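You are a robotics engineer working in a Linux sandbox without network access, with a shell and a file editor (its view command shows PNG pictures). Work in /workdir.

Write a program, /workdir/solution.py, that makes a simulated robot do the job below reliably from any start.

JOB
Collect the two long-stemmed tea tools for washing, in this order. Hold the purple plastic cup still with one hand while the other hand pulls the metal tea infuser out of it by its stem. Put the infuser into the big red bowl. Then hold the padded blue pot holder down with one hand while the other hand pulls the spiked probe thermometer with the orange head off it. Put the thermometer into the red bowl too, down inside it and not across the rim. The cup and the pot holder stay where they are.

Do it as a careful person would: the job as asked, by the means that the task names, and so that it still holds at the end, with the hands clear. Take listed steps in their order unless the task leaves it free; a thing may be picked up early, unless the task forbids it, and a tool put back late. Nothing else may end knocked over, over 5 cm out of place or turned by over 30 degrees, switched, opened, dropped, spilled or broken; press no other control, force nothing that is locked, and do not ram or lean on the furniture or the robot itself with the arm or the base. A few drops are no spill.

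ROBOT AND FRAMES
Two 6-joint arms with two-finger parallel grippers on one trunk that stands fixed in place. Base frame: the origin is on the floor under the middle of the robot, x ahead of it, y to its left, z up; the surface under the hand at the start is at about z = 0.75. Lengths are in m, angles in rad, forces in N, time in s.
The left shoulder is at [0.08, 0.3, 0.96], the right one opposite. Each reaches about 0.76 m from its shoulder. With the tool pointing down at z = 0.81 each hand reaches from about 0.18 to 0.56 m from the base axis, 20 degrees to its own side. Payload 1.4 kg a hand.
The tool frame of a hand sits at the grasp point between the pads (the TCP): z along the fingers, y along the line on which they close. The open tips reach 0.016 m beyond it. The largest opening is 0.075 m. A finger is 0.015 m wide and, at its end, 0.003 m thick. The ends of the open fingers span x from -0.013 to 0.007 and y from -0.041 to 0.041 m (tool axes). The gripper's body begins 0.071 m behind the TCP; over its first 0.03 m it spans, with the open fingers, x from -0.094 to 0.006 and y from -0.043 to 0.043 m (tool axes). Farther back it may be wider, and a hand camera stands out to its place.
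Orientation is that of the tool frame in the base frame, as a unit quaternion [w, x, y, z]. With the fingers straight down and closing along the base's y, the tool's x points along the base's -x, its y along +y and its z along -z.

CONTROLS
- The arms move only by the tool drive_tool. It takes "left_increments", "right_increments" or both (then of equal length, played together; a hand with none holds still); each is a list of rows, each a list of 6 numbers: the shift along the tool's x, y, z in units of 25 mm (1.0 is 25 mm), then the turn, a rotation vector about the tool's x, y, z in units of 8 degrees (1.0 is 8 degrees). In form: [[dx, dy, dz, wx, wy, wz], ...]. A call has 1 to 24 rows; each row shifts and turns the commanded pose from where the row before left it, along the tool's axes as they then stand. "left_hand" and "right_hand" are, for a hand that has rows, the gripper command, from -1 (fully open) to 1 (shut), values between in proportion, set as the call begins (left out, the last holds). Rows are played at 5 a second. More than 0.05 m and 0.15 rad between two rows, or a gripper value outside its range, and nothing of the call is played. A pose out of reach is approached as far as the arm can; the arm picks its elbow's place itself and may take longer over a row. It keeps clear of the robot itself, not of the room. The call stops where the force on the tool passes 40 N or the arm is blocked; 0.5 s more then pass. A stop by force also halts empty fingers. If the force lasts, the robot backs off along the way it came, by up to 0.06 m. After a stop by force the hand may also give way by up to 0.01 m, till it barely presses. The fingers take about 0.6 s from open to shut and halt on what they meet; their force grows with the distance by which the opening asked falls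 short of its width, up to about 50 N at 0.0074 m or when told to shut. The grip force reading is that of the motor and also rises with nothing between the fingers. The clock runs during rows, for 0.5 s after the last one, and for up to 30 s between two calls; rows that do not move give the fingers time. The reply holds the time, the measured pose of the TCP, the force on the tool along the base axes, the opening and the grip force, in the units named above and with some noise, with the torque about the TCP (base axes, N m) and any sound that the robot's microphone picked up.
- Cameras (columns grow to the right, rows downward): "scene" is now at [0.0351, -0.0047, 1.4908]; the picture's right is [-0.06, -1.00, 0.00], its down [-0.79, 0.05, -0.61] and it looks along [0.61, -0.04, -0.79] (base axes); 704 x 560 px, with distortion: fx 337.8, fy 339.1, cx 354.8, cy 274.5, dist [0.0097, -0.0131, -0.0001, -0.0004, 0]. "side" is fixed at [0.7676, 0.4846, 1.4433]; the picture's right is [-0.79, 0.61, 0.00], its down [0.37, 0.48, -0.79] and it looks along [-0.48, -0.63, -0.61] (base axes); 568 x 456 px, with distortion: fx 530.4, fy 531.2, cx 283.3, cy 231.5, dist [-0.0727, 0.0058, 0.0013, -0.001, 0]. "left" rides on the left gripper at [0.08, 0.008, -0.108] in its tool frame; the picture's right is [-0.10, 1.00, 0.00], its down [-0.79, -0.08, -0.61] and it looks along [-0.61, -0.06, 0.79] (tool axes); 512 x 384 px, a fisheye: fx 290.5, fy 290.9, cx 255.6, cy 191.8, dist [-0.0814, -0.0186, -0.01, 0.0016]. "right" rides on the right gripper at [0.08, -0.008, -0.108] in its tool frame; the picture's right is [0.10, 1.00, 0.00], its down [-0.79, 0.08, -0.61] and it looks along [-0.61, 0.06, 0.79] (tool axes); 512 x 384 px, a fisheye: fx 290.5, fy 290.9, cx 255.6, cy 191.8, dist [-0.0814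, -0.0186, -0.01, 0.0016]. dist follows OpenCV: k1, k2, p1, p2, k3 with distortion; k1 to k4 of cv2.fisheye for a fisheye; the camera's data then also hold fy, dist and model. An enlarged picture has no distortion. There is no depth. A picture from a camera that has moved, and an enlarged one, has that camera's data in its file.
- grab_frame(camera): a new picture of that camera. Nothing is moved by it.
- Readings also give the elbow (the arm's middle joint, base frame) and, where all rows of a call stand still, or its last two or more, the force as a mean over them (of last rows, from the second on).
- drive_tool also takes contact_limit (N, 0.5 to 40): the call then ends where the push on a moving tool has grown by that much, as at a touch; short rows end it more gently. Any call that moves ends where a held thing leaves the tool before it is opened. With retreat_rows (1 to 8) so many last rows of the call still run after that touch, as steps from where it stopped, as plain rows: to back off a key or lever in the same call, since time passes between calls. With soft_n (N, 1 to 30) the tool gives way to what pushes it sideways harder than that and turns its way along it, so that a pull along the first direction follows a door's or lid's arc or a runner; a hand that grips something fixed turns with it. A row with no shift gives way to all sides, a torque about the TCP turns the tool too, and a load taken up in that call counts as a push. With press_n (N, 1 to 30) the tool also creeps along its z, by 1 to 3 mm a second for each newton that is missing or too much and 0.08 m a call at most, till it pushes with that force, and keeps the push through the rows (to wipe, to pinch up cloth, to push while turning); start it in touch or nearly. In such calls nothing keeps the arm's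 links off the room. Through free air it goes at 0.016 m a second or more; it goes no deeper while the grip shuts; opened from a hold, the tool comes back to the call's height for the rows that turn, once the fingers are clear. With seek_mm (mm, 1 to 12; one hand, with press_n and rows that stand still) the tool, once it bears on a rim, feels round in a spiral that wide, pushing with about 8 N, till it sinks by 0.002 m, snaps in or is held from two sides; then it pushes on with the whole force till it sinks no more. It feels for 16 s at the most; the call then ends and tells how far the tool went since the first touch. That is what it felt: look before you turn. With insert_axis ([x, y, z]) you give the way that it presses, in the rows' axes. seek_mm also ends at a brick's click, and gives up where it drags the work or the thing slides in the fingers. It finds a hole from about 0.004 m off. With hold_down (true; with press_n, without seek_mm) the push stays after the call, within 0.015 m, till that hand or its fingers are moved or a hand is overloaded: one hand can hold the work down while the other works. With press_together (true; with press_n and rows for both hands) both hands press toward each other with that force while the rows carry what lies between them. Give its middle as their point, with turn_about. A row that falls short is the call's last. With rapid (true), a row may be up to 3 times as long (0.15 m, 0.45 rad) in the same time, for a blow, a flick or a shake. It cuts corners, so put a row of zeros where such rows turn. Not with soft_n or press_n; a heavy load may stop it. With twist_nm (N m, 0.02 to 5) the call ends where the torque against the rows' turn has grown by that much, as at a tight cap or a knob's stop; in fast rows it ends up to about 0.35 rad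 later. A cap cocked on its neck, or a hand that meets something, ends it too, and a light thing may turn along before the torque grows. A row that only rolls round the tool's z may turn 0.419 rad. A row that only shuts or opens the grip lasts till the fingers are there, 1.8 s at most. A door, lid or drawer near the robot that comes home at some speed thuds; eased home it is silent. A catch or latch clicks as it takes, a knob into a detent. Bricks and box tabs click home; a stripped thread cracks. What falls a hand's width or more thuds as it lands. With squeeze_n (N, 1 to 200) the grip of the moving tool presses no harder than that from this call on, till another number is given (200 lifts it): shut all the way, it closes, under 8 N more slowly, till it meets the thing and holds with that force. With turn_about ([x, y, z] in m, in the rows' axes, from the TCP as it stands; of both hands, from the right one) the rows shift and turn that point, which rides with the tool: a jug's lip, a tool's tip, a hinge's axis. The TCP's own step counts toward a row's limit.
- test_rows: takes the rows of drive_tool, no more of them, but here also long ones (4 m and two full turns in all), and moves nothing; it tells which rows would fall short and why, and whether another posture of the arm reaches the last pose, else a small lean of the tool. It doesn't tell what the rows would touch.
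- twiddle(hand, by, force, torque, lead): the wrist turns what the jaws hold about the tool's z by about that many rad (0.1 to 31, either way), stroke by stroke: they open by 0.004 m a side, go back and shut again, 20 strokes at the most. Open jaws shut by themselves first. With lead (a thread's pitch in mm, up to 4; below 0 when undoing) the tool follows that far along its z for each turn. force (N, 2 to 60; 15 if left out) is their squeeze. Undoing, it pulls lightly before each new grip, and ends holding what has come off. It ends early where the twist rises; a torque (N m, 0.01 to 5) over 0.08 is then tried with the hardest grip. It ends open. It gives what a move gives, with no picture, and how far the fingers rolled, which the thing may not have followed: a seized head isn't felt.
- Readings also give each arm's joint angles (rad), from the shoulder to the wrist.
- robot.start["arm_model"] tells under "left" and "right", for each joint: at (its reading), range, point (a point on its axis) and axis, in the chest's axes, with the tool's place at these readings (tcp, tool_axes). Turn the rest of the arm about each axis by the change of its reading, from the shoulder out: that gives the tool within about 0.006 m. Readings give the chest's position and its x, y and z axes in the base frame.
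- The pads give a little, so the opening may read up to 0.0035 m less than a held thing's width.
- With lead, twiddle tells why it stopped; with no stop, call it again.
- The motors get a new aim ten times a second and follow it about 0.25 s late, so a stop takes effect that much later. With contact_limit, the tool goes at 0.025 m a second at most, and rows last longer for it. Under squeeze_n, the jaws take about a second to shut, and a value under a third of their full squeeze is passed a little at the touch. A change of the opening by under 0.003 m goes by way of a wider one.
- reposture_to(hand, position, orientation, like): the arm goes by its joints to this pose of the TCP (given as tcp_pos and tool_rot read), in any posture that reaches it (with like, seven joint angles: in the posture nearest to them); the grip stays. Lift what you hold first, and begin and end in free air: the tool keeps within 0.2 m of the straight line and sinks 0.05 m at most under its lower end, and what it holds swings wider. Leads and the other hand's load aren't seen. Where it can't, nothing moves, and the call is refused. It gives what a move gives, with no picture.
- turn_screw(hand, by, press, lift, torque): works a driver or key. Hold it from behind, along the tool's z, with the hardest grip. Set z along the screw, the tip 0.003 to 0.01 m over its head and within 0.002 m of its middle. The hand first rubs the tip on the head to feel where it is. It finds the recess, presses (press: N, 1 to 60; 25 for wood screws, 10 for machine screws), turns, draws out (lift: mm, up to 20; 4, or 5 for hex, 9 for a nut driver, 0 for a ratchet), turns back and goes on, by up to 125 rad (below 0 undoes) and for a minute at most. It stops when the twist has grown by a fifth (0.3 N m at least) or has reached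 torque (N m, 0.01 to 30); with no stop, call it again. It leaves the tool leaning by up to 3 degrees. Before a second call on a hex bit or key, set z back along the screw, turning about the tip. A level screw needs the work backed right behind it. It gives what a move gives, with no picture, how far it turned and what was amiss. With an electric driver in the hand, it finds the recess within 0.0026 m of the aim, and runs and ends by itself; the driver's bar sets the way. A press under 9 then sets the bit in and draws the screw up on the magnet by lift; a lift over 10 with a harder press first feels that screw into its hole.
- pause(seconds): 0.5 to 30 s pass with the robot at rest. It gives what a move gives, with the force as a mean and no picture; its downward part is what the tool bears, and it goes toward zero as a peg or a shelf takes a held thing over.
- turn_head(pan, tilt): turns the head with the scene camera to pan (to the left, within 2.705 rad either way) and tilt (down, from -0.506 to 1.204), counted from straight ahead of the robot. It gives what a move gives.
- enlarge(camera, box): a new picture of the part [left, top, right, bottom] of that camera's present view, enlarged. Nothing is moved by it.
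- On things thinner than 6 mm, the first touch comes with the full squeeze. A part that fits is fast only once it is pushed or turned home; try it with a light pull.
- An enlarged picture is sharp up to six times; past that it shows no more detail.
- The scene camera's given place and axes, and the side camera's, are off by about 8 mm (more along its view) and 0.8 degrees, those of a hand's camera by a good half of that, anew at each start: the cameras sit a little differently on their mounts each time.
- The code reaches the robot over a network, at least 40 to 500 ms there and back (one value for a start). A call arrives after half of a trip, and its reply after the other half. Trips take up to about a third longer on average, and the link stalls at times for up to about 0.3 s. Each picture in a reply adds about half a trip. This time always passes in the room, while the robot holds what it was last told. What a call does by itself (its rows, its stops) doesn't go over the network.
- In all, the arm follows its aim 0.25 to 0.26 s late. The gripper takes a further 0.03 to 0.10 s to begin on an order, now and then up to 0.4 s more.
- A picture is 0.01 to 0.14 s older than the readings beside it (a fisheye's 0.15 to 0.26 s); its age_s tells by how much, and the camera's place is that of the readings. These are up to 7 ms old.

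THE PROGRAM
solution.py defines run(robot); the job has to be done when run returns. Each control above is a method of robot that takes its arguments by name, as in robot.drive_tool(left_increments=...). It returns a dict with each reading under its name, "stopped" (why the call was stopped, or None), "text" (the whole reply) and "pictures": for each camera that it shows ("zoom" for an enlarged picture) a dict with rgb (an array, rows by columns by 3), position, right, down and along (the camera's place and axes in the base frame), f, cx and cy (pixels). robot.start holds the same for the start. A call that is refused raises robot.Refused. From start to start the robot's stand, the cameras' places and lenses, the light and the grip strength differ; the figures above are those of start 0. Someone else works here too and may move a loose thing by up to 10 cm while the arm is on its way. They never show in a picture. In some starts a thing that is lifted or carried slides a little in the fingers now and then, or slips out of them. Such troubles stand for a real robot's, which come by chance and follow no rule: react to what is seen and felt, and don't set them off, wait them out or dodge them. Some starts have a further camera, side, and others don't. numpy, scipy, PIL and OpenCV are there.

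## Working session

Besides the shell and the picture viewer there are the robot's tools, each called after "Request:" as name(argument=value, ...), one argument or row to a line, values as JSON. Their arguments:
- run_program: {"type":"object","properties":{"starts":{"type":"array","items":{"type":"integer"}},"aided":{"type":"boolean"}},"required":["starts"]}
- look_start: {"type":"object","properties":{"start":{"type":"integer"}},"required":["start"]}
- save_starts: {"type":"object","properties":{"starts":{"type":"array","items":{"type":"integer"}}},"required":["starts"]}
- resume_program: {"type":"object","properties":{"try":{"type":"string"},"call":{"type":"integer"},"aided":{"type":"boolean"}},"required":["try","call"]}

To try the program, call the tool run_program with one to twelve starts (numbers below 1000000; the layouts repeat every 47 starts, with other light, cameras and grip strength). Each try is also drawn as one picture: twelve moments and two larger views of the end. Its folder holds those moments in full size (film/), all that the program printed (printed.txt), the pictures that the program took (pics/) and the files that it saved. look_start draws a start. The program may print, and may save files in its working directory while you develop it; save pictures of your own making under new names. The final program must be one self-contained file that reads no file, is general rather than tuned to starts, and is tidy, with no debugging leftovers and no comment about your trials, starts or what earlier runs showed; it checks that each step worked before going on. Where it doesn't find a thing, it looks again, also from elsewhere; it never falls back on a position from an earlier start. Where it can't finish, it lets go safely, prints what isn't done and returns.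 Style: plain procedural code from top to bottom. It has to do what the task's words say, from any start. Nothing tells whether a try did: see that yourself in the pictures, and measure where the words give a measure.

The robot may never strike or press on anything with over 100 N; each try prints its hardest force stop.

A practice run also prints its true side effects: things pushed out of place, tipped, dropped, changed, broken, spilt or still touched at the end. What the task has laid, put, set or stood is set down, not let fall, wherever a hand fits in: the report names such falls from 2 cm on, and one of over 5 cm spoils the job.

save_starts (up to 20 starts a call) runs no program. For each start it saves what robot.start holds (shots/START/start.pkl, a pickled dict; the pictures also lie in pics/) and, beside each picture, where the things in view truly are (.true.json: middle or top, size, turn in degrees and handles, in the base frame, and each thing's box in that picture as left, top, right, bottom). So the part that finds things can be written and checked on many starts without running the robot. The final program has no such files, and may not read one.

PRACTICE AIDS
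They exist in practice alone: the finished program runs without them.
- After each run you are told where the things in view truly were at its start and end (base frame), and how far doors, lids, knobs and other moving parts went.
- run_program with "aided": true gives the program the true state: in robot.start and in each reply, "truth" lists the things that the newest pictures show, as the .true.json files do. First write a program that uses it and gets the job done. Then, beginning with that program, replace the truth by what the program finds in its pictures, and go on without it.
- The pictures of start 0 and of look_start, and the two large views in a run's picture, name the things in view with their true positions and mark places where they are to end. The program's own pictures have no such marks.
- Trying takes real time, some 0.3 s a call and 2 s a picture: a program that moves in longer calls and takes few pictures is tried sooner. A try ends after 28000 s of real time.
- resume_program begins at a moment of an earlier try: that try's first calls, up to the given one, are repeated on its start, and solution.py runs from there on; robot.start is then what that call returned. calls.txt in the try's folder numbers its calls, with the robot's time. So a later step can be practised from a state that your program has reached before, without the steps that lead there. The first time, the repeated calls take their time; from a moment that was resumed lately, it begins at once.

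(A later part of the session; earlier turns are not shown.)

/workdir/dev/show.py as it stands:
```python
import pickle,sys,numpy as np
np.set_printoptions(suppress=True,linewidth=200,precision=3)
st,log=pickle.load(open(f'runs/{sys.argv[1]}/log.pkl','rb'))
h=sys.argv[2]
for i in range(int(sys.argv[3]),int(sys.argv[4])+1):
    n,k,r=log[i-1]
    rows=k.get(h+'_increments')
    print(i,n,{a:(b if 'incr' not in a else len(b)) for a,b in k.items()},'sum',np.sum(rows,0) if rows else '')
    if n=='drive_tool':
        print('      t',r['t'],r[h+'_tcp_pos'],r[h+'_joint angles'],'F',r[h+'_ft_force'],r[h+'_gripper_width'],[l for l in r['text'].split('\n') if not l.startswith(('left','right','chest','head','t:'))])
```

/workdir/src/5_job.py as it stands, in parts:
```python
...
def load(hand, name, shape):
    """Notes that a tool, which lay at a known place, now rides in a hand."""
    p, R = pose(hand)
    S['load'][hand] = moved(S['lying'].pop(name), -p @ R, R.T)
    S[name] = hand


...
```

View /workdir/start0/pics/000_side.png

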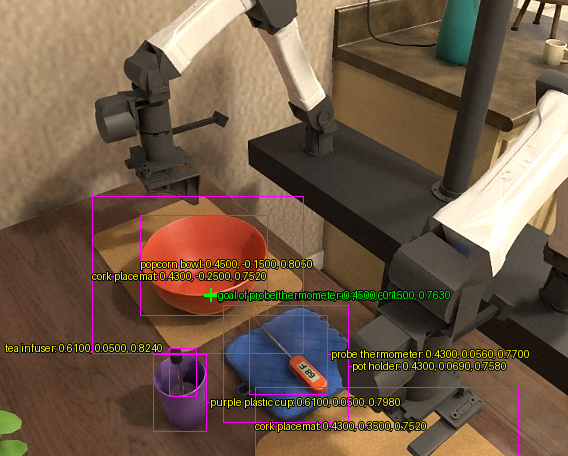

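View /workdir/start0/pics/000_scene.png

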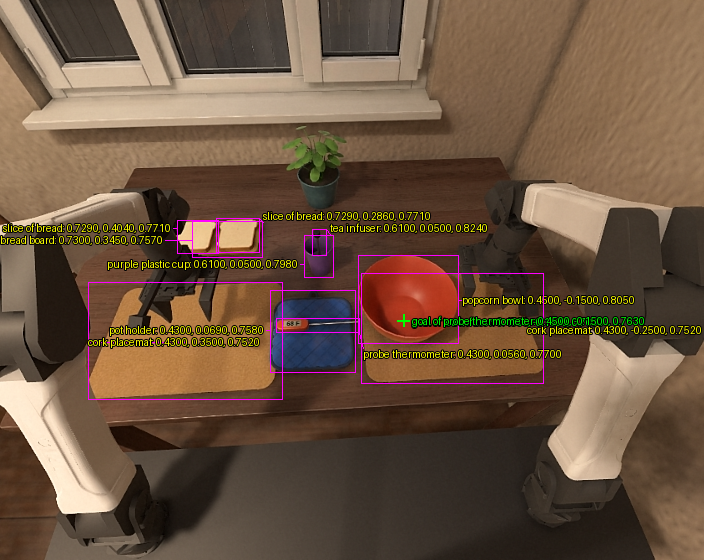

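View /workdir/runs/007_start1/film.png

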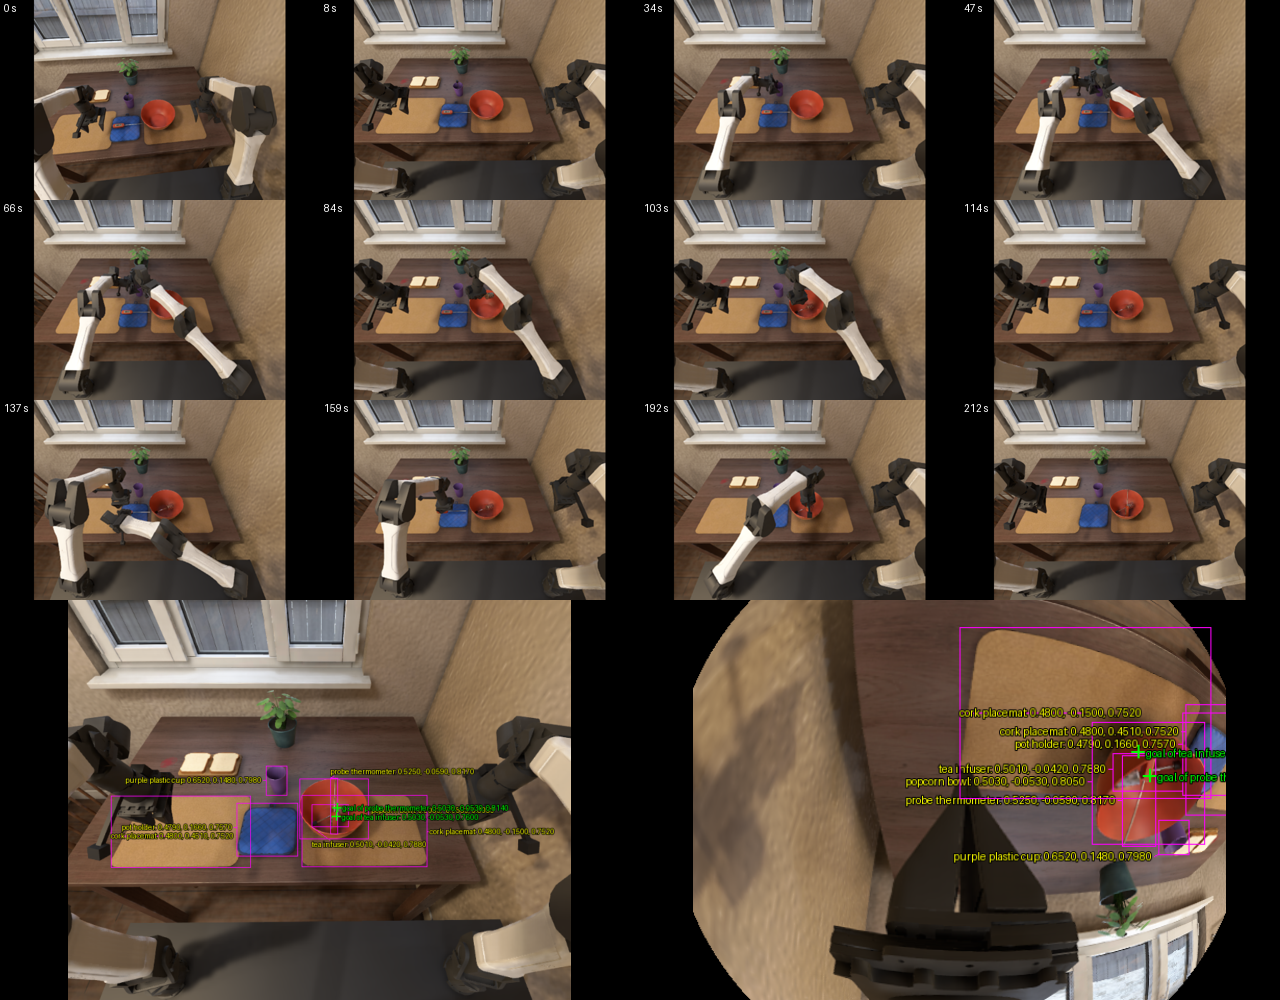

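```bash
cd /workdir && python3 dev/show.py 007_start1 right 17 34; cat dev/k1.py; cat shots/1/pics/*scene*.true.json | head -c 3000; ls shots/1 shots/1/pics
```

```text
17 drive_tool {'right_increments': 3, 'right_hand': 0.2533333333333333} sum [0. 0. 0. 0. 0. 0.]
      t 36.6 [0.3391, -0.3691, 0.998] [-0.243, -0.01, 0.0, 1.751, 1.148, 1.508, -0.236] F [1.8, -0.1, 0.4] 0.0281 []
18 drive_tool {'right_increments': 19} sum [-9.043 15.874  4.399 -1.558 -3.194 -3.092]
      t 41.2 [0.4776, 0.0537, 0.9813] [0.733, 0.641, 0.0, 1.08, 0.737, 1.717, 0.175] F [-8.7, -8.4, -4.4] 0.0281 []
19 grab_frame {'camera': 'right'} sum 
20 drive_tool {'right_increments': 6} sum [-2.249  0.004  4.276 -0.109 -2.751  0.08 ]
      t 43.7 [0.5794, 0.1138, 0.9534] [0.707, 0.883, 0.0, 1.011, 0.18, 1.737, 0.108] F [-5.5, -3.9, -0.2] 0.0281 []
21 grab_frame {'camera': 'right'} sum 
22 drive_tool {'right_increments': 8} sum [ 0.097 -0.209  3.054 -0.039 -2.544 -0.147]
      t 46.7 [0.6583, 0.1538, 0.9357] [0.684, 1.237, 0.0, 0.74, -0.302, 1.737, 0.024] F [2.4, 1.4, 2.7] 0.0281 []
23 grab_frame {'camera': 'right'} sum 
24 drive_tool {'right_increments': 13} sum [ 2.894  0.216  0.106 -0.07   0.364 -0.002]
      t 50.5 [0.6608, 0.1598, 0.9339] [0.686, 1.276, 0.0, 0.785, -0.503, 1.733, 0.038] F [-5.2, -5.5, 8.6] 0.0281 []
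25 grab_frame {'camera': 'right'} sum 
26 drive_tool {'right_increments': 13} sum [ 2.058  0.067  0.247  0.081  0.954 -0.242]
      t 54.4 [0.6585, 0.1571, 0.8634] [0.689, 1.395, 0.0, 0.661, -0.325, 1.74, 0.016] F [-1.6, -2.4, 6.6] 0.0274 []
27 drive_tool {'right_increments': 4} sum [-0.529  0.161  0.128 -0.062 -0.181  0.111]
      t 56.0 [0.66, 0.1597, 0.864] [0.689, 1.422, 0.0, 0.6, -0.284, 1.738, 0.016] F [-8.5, -7.2, 7.5] 0.0274 []
28 drive_tool {'right_increments': 4} sum [-1.284  0.076 -0.005  0.016 -0.413  0.152]
      t 57.5 [0.6606, 0.1596, 0.8654] [0.689, 1.435, 0.0, 0.552, -0.229, 1.742, 0.024] F [-2.1, -2.3, 3.3] 0.0276 []
29 drive_tool {'squeeze_n': 40, 'right_increments': 7, 'right_hand': 1.0} sum [0. 0. 0. 0. 0. 0.]
      t 60.7 [0.6595, 0.1612, 0.863] [0.691, 1.435, 0.0, 0.565, -0.253, 1.744, 0.035] F [-4.8, -4.9, 1.8] 0.005 []
30 grab_frame {'camera': 'right'} sum 
31 drive_tool {'right_increments': 24} sum [-4.487 -0.126 -0.92  -0.018 -0.06  -0.035]
      t 66.1 [0.6525, 0.1571, 0.9012] [0.691, 1.47, 0.0, 0.232, 0.169, 1.738, 0.038] F [-0.5, -0.1, -5.3] 0.005 []
32 drive_tool {'right_increments': 1} sum [0. 0. 0. 0. 0. 0.]
      t 67.0 [0.6549, 0.1599, 0.9229] [0.693, 1.449, 0.0, 0.23, 0.147, 1.738, 0.038] F [0.1, -0.6, -3.2] 0.005 []
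33 grab_frame {'camera': 'right'} sum 
34 drive_tool {'left_increments': 3, 'left_hand': -1.0} sum 
      t 68.9 [0.6556, 0.1602, 0.9211] [0.693, 1.447, 0.0, 0.241, 0.134, 1.738, 0.038] F [0.2, 0.1, -2.8] 0.005 []
import sys;sys.argv=sys.argv[:1]
__name__='x'
exec(open('/workdir/dev/replay.py').read())
for run,h,upto in(('007_start1','right',58),('007_start1','left',100),('007_start0','left',40)):
    replay(run,0);st,log=pickle.load(open(f'runs/{run}/log.pkl','rb'))
    aim=joints(h);p,R=chain(h,aim)[:2];L=[];T=[]
    for i,(n,k,r) in enumerate(log[:upto],1):
        if n!='drive_tool' or h+'_increments' not in k:continue
        for row in k[h+'_increments']:
            row=np.array(row);p=p+R@row[:3]*0.025;R=R@turn(row[3:]*np.radians(8))
            for it in range(6):
                a,A,pts,ax=chain(h,aim);J=np.vstack([np.cross(ax,a-pts).T,0.2*ax.T])
                aim=aim+np.insert(np.linalg.solve(J.T@J+1e-5*np.eye(6),J.T@np.r_[p-a,0.2*turn_vector(R@A.T)]),2,0)
        q=np.array(r[h+'_joint angles']);a,A,pts,ax=chain(h,q);J=np.vstack([np.cross(ax,a-pts).T,ax.T])
        tau=-J.T@np.r_[r[h+'_ft_force'],r[h+'_ft_torque']]
        print(i,'lead',((aim-q)[JOINTS]*1000).round(),'tau',tau.round(2),'dp',((p-a)*1000).round(),'q3 %.2f'%q[3],r[h+'_ft_force'],r[h+'_ft_torque'])
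        L.append((aim-q)[JOINTS]);T.append(tau)
    L=np.array(L);T=np.array(T);print([np.polyfit(L[:,j],T[:,j],1).round(2) for j in range(6)])
{"time_s": 0.0, "things": [{"name": "purple plastic cup", "centre": [0.66, 0.15, 0.798], "size": [0.072, 0.072, 0.095], "yaw": -90.0, "tilt": 0, "foot_top_z": [0.75, 0.845], "box": [250, 263, 281, 304]}, {"name": "tea infuser", "centre": [0.66, 0.15, 0.824], "size": [0.04, 0.039, 0.14], "yaw": -90.0, "tilt": 0, "foot_top_z": [0.754, 0.894], "box": [257, 257, 273, 283]}, {"name": "popcorn bowl", "top": [0.5, -0.05, 0.76], "size": [0.09, 0.09], "yaw": -90.0}, {"name": "pot holder", "centre": [0.48, 0.169, 0.758], "size": [0.182, 0.201, 0.012], "yaw": -90.0, "tilt": 1, "foot_top_z": [0.75, 0.765], "box": [211, 317, 298, 399]}, {"name": "probe thermometer", "centre": [0.48, 0.156, 0.77], "size": [0.192, 0.028, 0.016], "yaw": -90.0, "tilt": 0, "foot_top_z": [0.762, 0.779], "box": [220, 345, 303, 359]}, {"name": "popcorn bowl", "centre": [0.5, -0.05, 0.805], "size": [0.22, 0.22, 0.101], "yaw": -90.0, "tilt": 0, "foot_top_z": [0.754, 0.855], "box": [299, 279, 396, 364]}, {"name": "cork placemat", "centre": [0.48, 0.45, 0.752], "size": [0.4, 0.28, 0.004], "yaw": -90.0, "tilt": 0, "foot_top_z": [0.75, 0.754], "box": [50, 310, 230, 434]}, {"name": "cork placemat", "centre": [0.48, -0.15, 0.752], "size": [0.4, 0.28, 0.004], "yaw": -90.0, "tilt": 0, "foot_top_z": [0.75, 0.754], "box": [308, 293, 482, 405]}, {"name": "slice of bread", "centre": [0.779, 0.386, 0.771], "corners": [[0.825, 0.335, 0.774], [0.828, 0.433, 0.771], [0.726, 0.429, 0.775], [0.728, 0.34, 0.774]], "top_z": 0.777, "box": [168, 250, 212, 283]}, {"name": "bread board", "centre": [0.78, 0.445, 0.757], "size": [0.24, 0.125, 0.014], "yaw": -90.0, "tilt": 0, "foot_top_z": [0.75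, 0.764], "box": [155, 252, 215, 289]}, {"name": "slice of bread", "centre": [0.779, 0.504, 0.771], "corners": [[0.825, 0.453, 0.774], [0.828, 0.551, 0.771], [0.726, 0.547, 0.775], [0.728, 0.458, 0.774]], "top_z": 0.777, "box": [154, 256, 171, 285]}]}shots/1:
pics
start.pkl

shots/1/pics:
000_left.json
000_left.png
000_left.true.json
000_right.json
000_right.png
000_right.true.json
000_scene.json
000_scene.png
000_scene.true.json
000_side.json
000_side.png
000_side.true.json
```

```bash
cd /workdir && python3 dev/k1.py 2>&1 | head -75; python3 -c "
import pickle;st=pickle.load(open('shots/0/start.pkl','rb'));import numpy as np
np.set_printoptions(suppress=True,precision=3)
for k,v in st['arm_model']['left'].items():print(k,np.array(v))"
```

```text
2 lead [-10. -10.   3.  -2.  -9.  -4.] tau [ 0.19  0.41  2.09  1.53 -0.12  0.08] dp [-1. -1.  2.] q3 1.75 [6.0, -2.1, 2.7] [0.0, 0.07, -0.01]
17 lead [-6. -7. -3. -0. -4. -4.] tau [-0.06  0.02  0.49  0.42  0.04 -0.03] dp [ 0. -1.  3.] q3 1.75 [1.8, -0.1, 0.4] [0.0, 0.02, -0.04]
18 lead [  4.  18. -20.   2.   5.   3.] tau [ 0.47 -1.98 -3.85 -3.02 -0.18  0.11] dp [ 2.  4. -2.] q3 1.08 [-8.7, -8.4, -4.4] [0.04, -0.07, -0.04]
20 lead [ -2.  12.  -2. -18.   0.  -2.] tau [-0.26 -0.27 -1.36 -1.17 -0.03  0.07] dp [ 3.  1. -4.] q3 1.01 [-5.5, -3.9, -0.2] [-0.08, 0.06, 0.01]
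22 lead [-4. 13. 19. -2. -6. -4.] tau [ 0.28  1.85  1.41  0.63 -0.03 -0.02] dp [ -1.  -3. -18.] q3 0.74 [2.4, 1.4, 2.7] [-0.08, 0.18, -0.03]
24 lead [ 2. 64. 37. 98. -5. -9.] tau [ 0.81  5.84  3.09  1.46 -0.24 -0.15] dp [-13.  -9. -87.] q3 0.79 [-5.2, -5.5, 8.6] [0.03, 0.4, 0.11]
26 lead [ 5. 59. 15. 88.  2.  3.] tau [ 0.53  4.37  2.52  1.08 -0.07  0.08] dp [-17.  -9. -69.] q3 0.66 [-1.6, -2.4, 6.6] [-0.1, 0.18, 0.17]
27 lead [ 7. 57. -1. 73. -2. 15.] tau [ 0.2   4.36  1.97  0.7  -0.15  0.2 ] dp [-15.  -4. -57.] q3 0.60 [-8.5, -7.2, 7.5] [-0.1, 0.02, 0.22]
28 lead [ 9. 27.  7. 16.  0. 19.] tau [ 0.27  2.01  1.03  0.35 -0.03  0.13] dp [ -9.   3. -27.] q3 0.55 [-2.1, -2.3, 3.3] [-0.11, 0.07, 0.15]
29 lead [ 7. 27. -6. 40. -2.  8.] tau [ 0.68  0.72  0.01 -0.11 -0.26  0.09] dp [ -8.   1. -26.] q3 0.56 [-4.8, -4.9, 1.8] [0.03, -0.05, 0.05]
31 lead [   0.   61. -258.  123.   -5.   -3.] tau [-0.14 -3.98 -2.6  -1.28  0.03  0.03] dp [ 4.  4. 50.] q3 0.23 [-0.5, -0.1, -5.3] [-0.09, 0.05, -0.03]
32 lead [  -2. -167.  253. -114.   -5.   -3.] tau [ 0.44 -2.39 -1.57 -0.78 -0.11  0.03] dp [ 2.  1. 29.] q3 0.23 [0.1, -0.6, -3.2] [-0.03, 0.03, -0.04]
37 lead [ -6. -68.  66.  -9.  -4.  -9.] tau [-0.08  0.63  2.02  2.73 -0.06  0.5 ] dp [ 2. -2. 20.] q3 0.47 [9.3, 6.5, 0.6] [-0.06, 0.0, 0.0]
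38 lead [  -6.  191. -421.  275.   -4.   -2.] tau [-0.28 -1.27 -1.97 -2.14  0.17 -0.44] dp [-6. -7.  8.] q3 0.44 [-8.6, -5.1, -2.4] [0.23, -0.29, -0.05]
41 lead [  -1.   45. -139.  172.    7.    3.] tau [ 0.48 -1.06 -0.37  0.37 -0.05  0.06] dp [-13. -12.  11.] q3 0.43 [0.2, -1.0, -3.2] [0.4, -0.46, 0.02]
43 lead [ -5.   2. -67.  49.   0.  -9.] tau [-0.63 -1.17 -1.   -0.49  0.28 -0.12] dp [ 4. -0. 16.] q3 0.79 [-2.5, -0.1, -2.1] [0.02, -0.01, -0.02]
45 lead [ -3.   2. -25.  27.   1.  -2.] tau [ 0.22  0.28 -0.08 -0.28 -0.07 -0.05] dp [ 1. -2.  5.] q3 0.90 [-0.7, -1.0, 0.9] [0.0, 0.02, 0.0]
46 lead [ -6.   9. -45.  40.   5.  -0.] tau [-0.28  0.72  1.    0.72  0.14  0.09] dp [ 3. -3.  7.] q3 0.93 [2.2, 2.2, 0.7] [0.03, 0.07, -0.03]
48 lead [ -4.   9. -46.  42.   7.  -2.] tau [-0.01 -0.38 -0.85 -0.77  0.03 -0.11] dp [ 3. -2.  7.] q3 0.93 [-2.6, -1.8, 0.1] [0.02, 0.01, 0.03]
50 lead [  -3.   53. -131.   90.    5.   -2.] tau [-0.45 -0.66 -1.31 -1.34  0.21 -0.25] dp [ 2. -2.  7.] q3 0.69 [-5.0, -2.3, -0.6] [0.02, 0.02, 0.0]
52 lead [ -8.   5. -54.  37.   4.   2.] tau [-0.28  0.07  1.11  0.94  0.18  0.06] dp [ 2. -4. 13.] q3 1.76 [4.0, -0.2, 1.0] [0.04, 0.03, 0.06]
54 lead [ -8.   6. -57.  38.  -3.  -2.] tau [-0.04  0.34  1.04  0.64  0.01  0.09] dp [ 3. -3. 13.] q3 1.77 [2.5, -0.7, 1.8] [0.01, 0.04, 0.06]
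55 lead [ -4.  19. -63.  42.   9.  -9.] tau [ 1.85 -2.1  -3.27 -2.82 -0.42  0.52] dp [ 4. -1.  8.] q3 0.74 [-5.7, -11.2, -2.3] [0.07, 0.02, 0.09]
56 lead [ -1.  20. -72.  47.  13.   1.] tau [ 2.32 -1.92 -3.54 -3.42 -0.74  0.73] dp [ 3.  1. 10.] q3 0.66 [-5.5, -15.3, -0.3] [0.02, 0.06, 0.09]
[array([38.54,  0.33]), array([6.87, 0.06]), array([5.9 , 0.08]), array([-3.22, -0.1 ]), array([-11.65,  -0.06]), array([2.69, 0.07])]
1 lead [ -6.  -9.  12. -14. -11.  -5.] tau [-0.41  0.34  1.06  0.64  0.19 -0.04] dp [ 0.  0. -1.] q3 1.74 [3.0, -0.8, 1.9] [0.04, 0.07, 0.02]
6 lead [ -6.  -7.  10. -14. -11.  -5.] tau [-0.2   0.32  1.25  0.85  0.1  -0.01] dp [ 1.  0. -1.] q3 1.74 [3.6, 0.1, 1.9] [0.01, 0.05, 0.02]
7 lead [ 4.  3. 10. -3. -3. -4.] tau [ 0.11  0.76  0.07 -0.52  0.03 -0.12] dp [-1. -3. -4.] q3 0.38 [-2.5, 0.3, 1.7] [0.05, 0.01, 0.03]
9 lead [  4.  13.  -9.  -7. -11.   4.] tau [-0.43  0.15 -0.5  -0.83  0.32 -0.23] dp [ 0. -4. -3.] q3 0.48 [-5.0, 0.1, 1.7] [0.05, 0.01, 0.03]
11 lead [  4. -16.  20. -26. -10.  11.] tau [ 0.34 -0.39  0.04  0.29 -0.34  0.1 ] dp [ 1. -3.  6.] q3 0.55 [2.1, 0.1, -1.2] [0.06, -0.01, 0.03]
13 lead [  2.  -6.  15. -16.   5.   5.] tau [ 1.84  0.16  1.17  1.31 -0.92  0.34] dp [ 0. -1. -1.] q3 0.60 [9.3, 0.9, -1.7] [-0.02, 0.09, -0.07]
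14 lead [ 1. 13. -2. -1.  6.  2.] tau [-1.84  0.07 -0.9  -1.12  1.   -0.32] dp [-1.  0. -8.] q3 0.60 [-7.8, -1.1, 2.0] [-0.08, -0.02, -0.06]
15 lead [1. 9. 0. 1. 3. 0.] tau [-0.4   0.4  -0.11 -0.37  0.27 -0.13] dp [-1. -0. -6.] q3 0.60 [-2.7, -0.1, 1.4] [0.08, 0.02, 0.05]
34 lead [  2.   6.   7. -10.   8.   2.] tau [-1.32 -0.46 -1.21 -1.23  0.8  -0.36] dp [-0. -0. -6.] q3 0.59 [-7.9, -0.3, 1.2] [-0.08, 0.01, -0.01]
35 lead [ -6.  11. -20.  21. -15. -14.] tau [-0.72  0.03 -0.12 -0.16  0.13 -0.06] dp [-0.  2.  1.] q3 0.58 [-1.1, -1.2, 0.3] [0.06, -0.02, 0.09]
36 lead [ -5. -15.  10.   5.   4.   1.] tau [-0.32  0.35  1.51  1.15  0.18  0.06] dp [-4.  1.  1.] q3 1.73 [4.5, 0.2, 1.8] [-0.01, -0.04, -0.05]
61 lead [ -2. -11.   5.   5.   4.   1.] tau [-0.15  0.15  0.75  0.6   0.1   0.04] dp [-3.  0.  2.] q3 1.74 [2.3, 0.2, 0.8] [-0.02, -0.03, -0.04]
62 lead [  7.  12. -13.   6.   4.  -2.] tau [ 0.21 -1.11 -2.58 -1.87  0.03 -0.36] dp [ 1. -3. -1.] q3 1.39 [-7.7, 1.4, -1.1] [0.0, -0.04, 0.02]
64 lead [ 8. 33.  7.  8. -2.  9.] tau [ 0.4   1.02 -0.49 -1.12 -0.08 -0.11] dp [-10.  -2. -15.] q3 1.47 [-3.6, 1.7, 4.2] [-0.14, 0.24, -0.07]
66 lead [  5.  30.   5.  -8. -12.   0.] tau [ 0.26  1.95  1.86  0.73 -0.28  0.19] dp [ -6.  -2. -13.] q3 1.50 [3.2, 0.1, 3.4] [0.01, -0.02, -0.05]
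68 lead [  5.  28.   5.   1. -12.   4.] tau [ 0.21  1.83  0.9  -0.12 -0.32 -0.04] dp [ -8.  -2. -12.] q3 1.50 [0.0, 0.4, 4.7] [0.12, 0.04, 0.04]
70 lead [ -6. -22.  -6.   5.  -6. -10.] tau [-0.14 -1.08  0.33  0.94  0.11  0.11] dp [ 5.  0. 10.] q3 1.49 [3.3, -0.9, -4.2] [0.04, -0.06, 0.05]
75 lead [ 0.  4.  5. -7.  6.  1.] tau [ 0.4   0.11  0.27  0.34 -0.1   0.04] dp [ 1.  0. -4.] q3 0.45 [1.8, -0.5, 0.2] [0.02, 0.07, -0.07]
77 lead [ -5.  25. -21.  12.   3.  -9.] tau [-0.18  0.62  0.34  0.01  0.1  -0.07] dp [ 2.  3. -7.] q3 0.75 [-0.2, -0.4, 1.3] [0.01, 0.07, 0.05]
80 lead [ -1.   1. -23.   9.   0.  -6.] tau [ 0.04 -1.63 -1.66 -1.29 -0.06  0.14] dp [ 2. -1.  6.] q3 0.52 [-3.7, 3.5, -2.9] [-0.01, -0.05, 0.03]
82 lead [-5. 10.  3. -5. -3. -6.] tau [-0.03  0.52  0.42  0.19  0.03 -0.09] dp [ 1.  2. -6.] q3 0.87 [0.4, -0.6, 0.9] [0.0, 0.02, 0.06]
85 lead [ 2.  9. -6.  0.  7. -9.] tau [-0.17 -1.05 -1.36 -1.39  0.11  0.12] dp [ 1.  0. -3.] q3 0.41 [-4.4, 3.6, -1.6] [-0.07, 0.02, 0.02]
87 lead [  1. -19.   3.  -8.   0.  -3.] tau [-0.26  0.68  1.63  1.56  0.07 -0.24] dp [ 2. -2.  9.] q3 0.84 [4.5, -5.0, 0.0] [0.06, 0.04, 0.04]
90 lead [  6.  43. -93.  44.   8.  13.] tau [-0.17 -1.15 -1.48 -1.4   0.08  0.2 ] dp [ 1. -4.  2.] q3 0.51 [-4.3, 3.7, -1.8] [-0.05, 0.0, -0.04]
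92 lead [ 4. 14.  2. -5. -1.  6.] tau [ 0.04  0.81  0.4  -0.03 -0.02  0.01] dp [-2. -2. -8.] q3 0.75 [-0.1, 0.2, 1.7] [0.04, 0.02, 0.0]
94 lead [ -1.  31.  14. -24.   3.  -0.] tau [-0.28  3.28  2.28  0.73  0.13 -0.16] dp [ -1.   2. -19.] q3 0.88 [1.4, -2.2, 5.9] [0.04, 0.06, 0.05]
95 lead [  1.  45.  17. -31.  -1.  -5.] tau [-0.28  4.88  3.52  1.28  0.1  -0.28] dp [ -4.   2. -27.] q3 0.89 [2.5, -3.4, 8.5] [0.04, -0.01, 0.11]
96 lead [  1.  59.  21. -38.  -2.  -6.] tau [ 0.11  3.98  1.5  -0.58 -0.08  0.02] dp [ -5.   3. -35.] q3 0.89 [-2.7, 2.6, 8.7] [0.04, -0.09, 0.09]
98 lead [  1.  15.  13. -16.  -2.  -4.] tau [-0.14  0.96  0.51  0.01  0.02 -0.09] dp [ -2.   1. -11.] q3 0.90 [-0.2, -0.4, 2.0] [0.08, 0.03, 0.09]
100 lead [ -1.  19. -30.  17.  -1.   0.] tau [ 0.1  -1.23 -1.55 -1.24 -0.    0.17] dp [ 1. -0. -2.] q3 0.69 [-3.6, 3.7, -1.6] [-0.07, -0.02, -0.01]
[array([36.64, -0.13]), array([43.06,  0.04]), array([35.23,  0.31]), array([-26.11,  -0.18]), array([11.66,  0.07]), array([ 3.56, -0.04])]
1 lead [-4. -8.  6. -6. -9. -1.] tau [-0.53  0.6   1.94  1.19  0.26 -0.09] dp [ 0. -0.  1.] q3 1.74 [5.4, -0.8, 3.4] [0.04, 0.12, 0.07]
6 lead [-2. -8.  4. -6. -9.  1.] tau [-0.41  0.27  0.95  0.62  0.19 -0.1 ] dp [ 1. -1.  1.] q3 1.74 [2.9, -1.0, 1.5] [0.06, 0.05, 0.07]
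7 lead [  6.  21. -20. 120. -10.  -5.] tau [-1.21 -0.54 -1.36 -1.74  0.04 -0.02] dp [-25.  -2.  -9.] q3 0.39 [-10.9, 0.3, -1.8] [0.06, -0.76, 0.09]
9 lead [  3. -13.  31.  -9. -10.   2.] tau [ 2.19  1.19  2.04  1.55 -0.62  0.36] dp [-5. -2. -1.] q3 0.82 [9.2, 0.6, 0.2] [0.07, 0.05, 0.01]
12 lead [-1. 10.  3. 80.  8. -3.] tau [-1.9  -1.48 -1.82 -1.64  0.19 -0.  ] dp [-17.   4. -11.] q3 0.44 [-9.6, -1.1, -4.3] [-0.08, -0.65, 0.01]
14 lead [  5.   6.  11. -13. -10.   4.] tau [-1.17 -0.37 -1.39 -1.41  0.34 -0.33] dp [-2. -4. -4.] q3 0.73 [-8.0, 0.7, 1.3] [0.08, -0.03, 0.02]
17 lead [ -2. -21.  14.  12.  13.  -1.] tau [0.7  0.81 2.03 2.54 0.02 0.45] dp [-4.  3.  6.] q3 0.48 [11.2, -1.7, 1.1] [-0.02, 0.0, 0.06]
19 lead [  4.   4.  24. -22.  -9.   8.] tau [0.81 1.91 1.4  0.54 0.03 0.08] dp [-4. -3. -7.] q3 0.84 [2.2, 0.6, 3.1] [0.12, 0.01, 0.05]
21 lead [ 5.  2. 12. -1. -7. -5.] tau [-2.08 -1.27 -2.44 -2.26  0.67 -0.55] dp [-4. -3. -4.] q3 0.65 [-12.8, 1.2, 1.0] [0.06, -0.04, 0.06]
24 lead [ -1.  10. -42.  48.  14.   2.] tau [0.57 0.99 1.73 1.96 0.07 0.44] dp [-4.  3.  4.] q3 0.48 [8.1, -1.0, 1.4] [-0.06, -0.1, -0.02]
26 lead [ 6.  8. -3.  1. -8.  5.] tau [-1.18 -0.29 -1.41 -1.31  0.44 -0.32] dp [-2. -4. -3.] q3 0.87 [-7.6, 0.5, 1.2] [0.08, -0.03, 0.04]
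28 lead [ 5. -1.  0.  5. -9. -2.] tau [ 2.31  0.65  1.64  1.75 -0.78  0.4 ] dp [-2. -3.  1.] q3 0.57 [10.5, 0.1, -1.4] [0.03, 0.08, -0.04]
31 lead [ -2. -26.  18. 142.   8.  -3.] tau [-0.34 -0.69  0.42  1.44 -0.1   0.84] dp [-32.   6.   1.] q3 0.33 [2.7, -1.2, -3.3] [-0.18, -1.02, -0.07]
33 lead [  5. -19.  17.  -8. -10.   4.] tau [ 3.41  0.87  2.71  2.17 -1.09  0.55] dp [-2. -4.  6.] q3 1.04 [12.2, 2.1, -1.8] [0.13, -0.02, 0.02]
[array([54.09, -0.02]), array([-19.46,   0.14]), array([15.78,  0.38]), array([-4.7,  0.5]), array([8.16, 0.  ]), array([-1.87,  0.12])]
at [-0.006  0.465  0.     1.626  1.043  1.58  -0.004]
range [[-2.583  3.019]
 [-1.536  2.059]
 [ 0.     0.   ]
 [ 0.035  3.054]
 [-1.536  1.536]
 [ 0.035  3.107]
 [-2.059  2.059]]
point [[ 0.06   0.3   -0.041]
 [ 0.08   0.3    0.   ]
 [ 0.08   0.3    0.   ]
 [ 0.198  0.301  0.236]
 [ 0.441  0.302  0.166]
 [ 0.481  0.302  0.093]
 [ 0.442  0.303  0.057]]
axis [[ 0.     0.    -1.   ]
 [-0.006  1.     0.   ]
 [ 0.     0.     0.   ]
 [-0.006  1.     0.   ]
 [-0.006  1.     0.   ]
 [ 1.     0.006  0.007]
 [-0.007 -0.009  1.   ]]
slides [False False False False False False False]
tcp [ 0.399  0.304 -0.074]
tool_axes [[-1.    -0.002 -0.007]
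 [-0.002  1.     0.009]
 [ 0.007  0.009 -1.   ]]
```

```bash
cd /workdir && cat dev/mont.py && python3 dev/mont.py dev/m.png 3 512 runs/007_start1/pics/029_right.png runs/007_start1/pics/031_right.png runs/007_start1/pics/038_right.png runs/007_start1/pics/042_right.png runs/007_start1/pics/060_right.png runs/007_start1/pics/065_right.png; ls runs/007_start1/pics/*.png | tail -22
```

```text
import sys
from PIL import Image, ImageDraw
out=sys.argv[1]; cols=int(sys.argv[2]); w=int(sys.argv[3]); fs=sys.argv[4:]
ims=[Image.open(f).convert('RGB') for f in fs]
ims=[i.resize((w,int(i.height*w/i.width)),Image.LANCZOS) for i in ims]
h=max(i.height for i in ims)
W=Image.new('RGB',(cols*w,h*((len(ims)+cols-1)//cols)))
for k,(i,f) in enumerate(zip(ims,fs)):
    ImageDraw.Draw(i).text((4,4),'/'.join([f.split('/')[1] if '/' in f else '',f.split('/')[-1]]),fill='yellow')
    W.paste(i,((k%cols)*w,(k//cols)*h))
W.save(out)
runs/007_start1/pics/074_right.png
runs/007_start1/pics/075_zoom.png
runs/007_start1/pics/082_left.png
runs/007_start1/pics/084_left.png
runs/007_start1/pics/086_left.png
runs/007_start1/pics/089_left.png
runs/007_start1/pics/091_left.png
runs/007_start1/pics/098_left.png
runs/007_start1/pics/100_left.png
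runs/007_start1/pics/101_zoom.png
runs/007_start1/pics/103_left.png
runs/007_start1/pics/106_left.png
runs/007_start1/pics/107_zoom.png
runs/007_start1/pics/109_left.png
runs/007_start1/pics/111_left.png
runs/007_start1/pics/112_zoom.png
runs/007_start1/pics/115_left.png
runs/007_start1/pics/117_left.png
runs/007_start1/pics/121_left.png
runs/007_start1/pics/124_left.png
runs/007_start1/pics/126_left.png
runs/007_start1/pics/128_zoom.png
```

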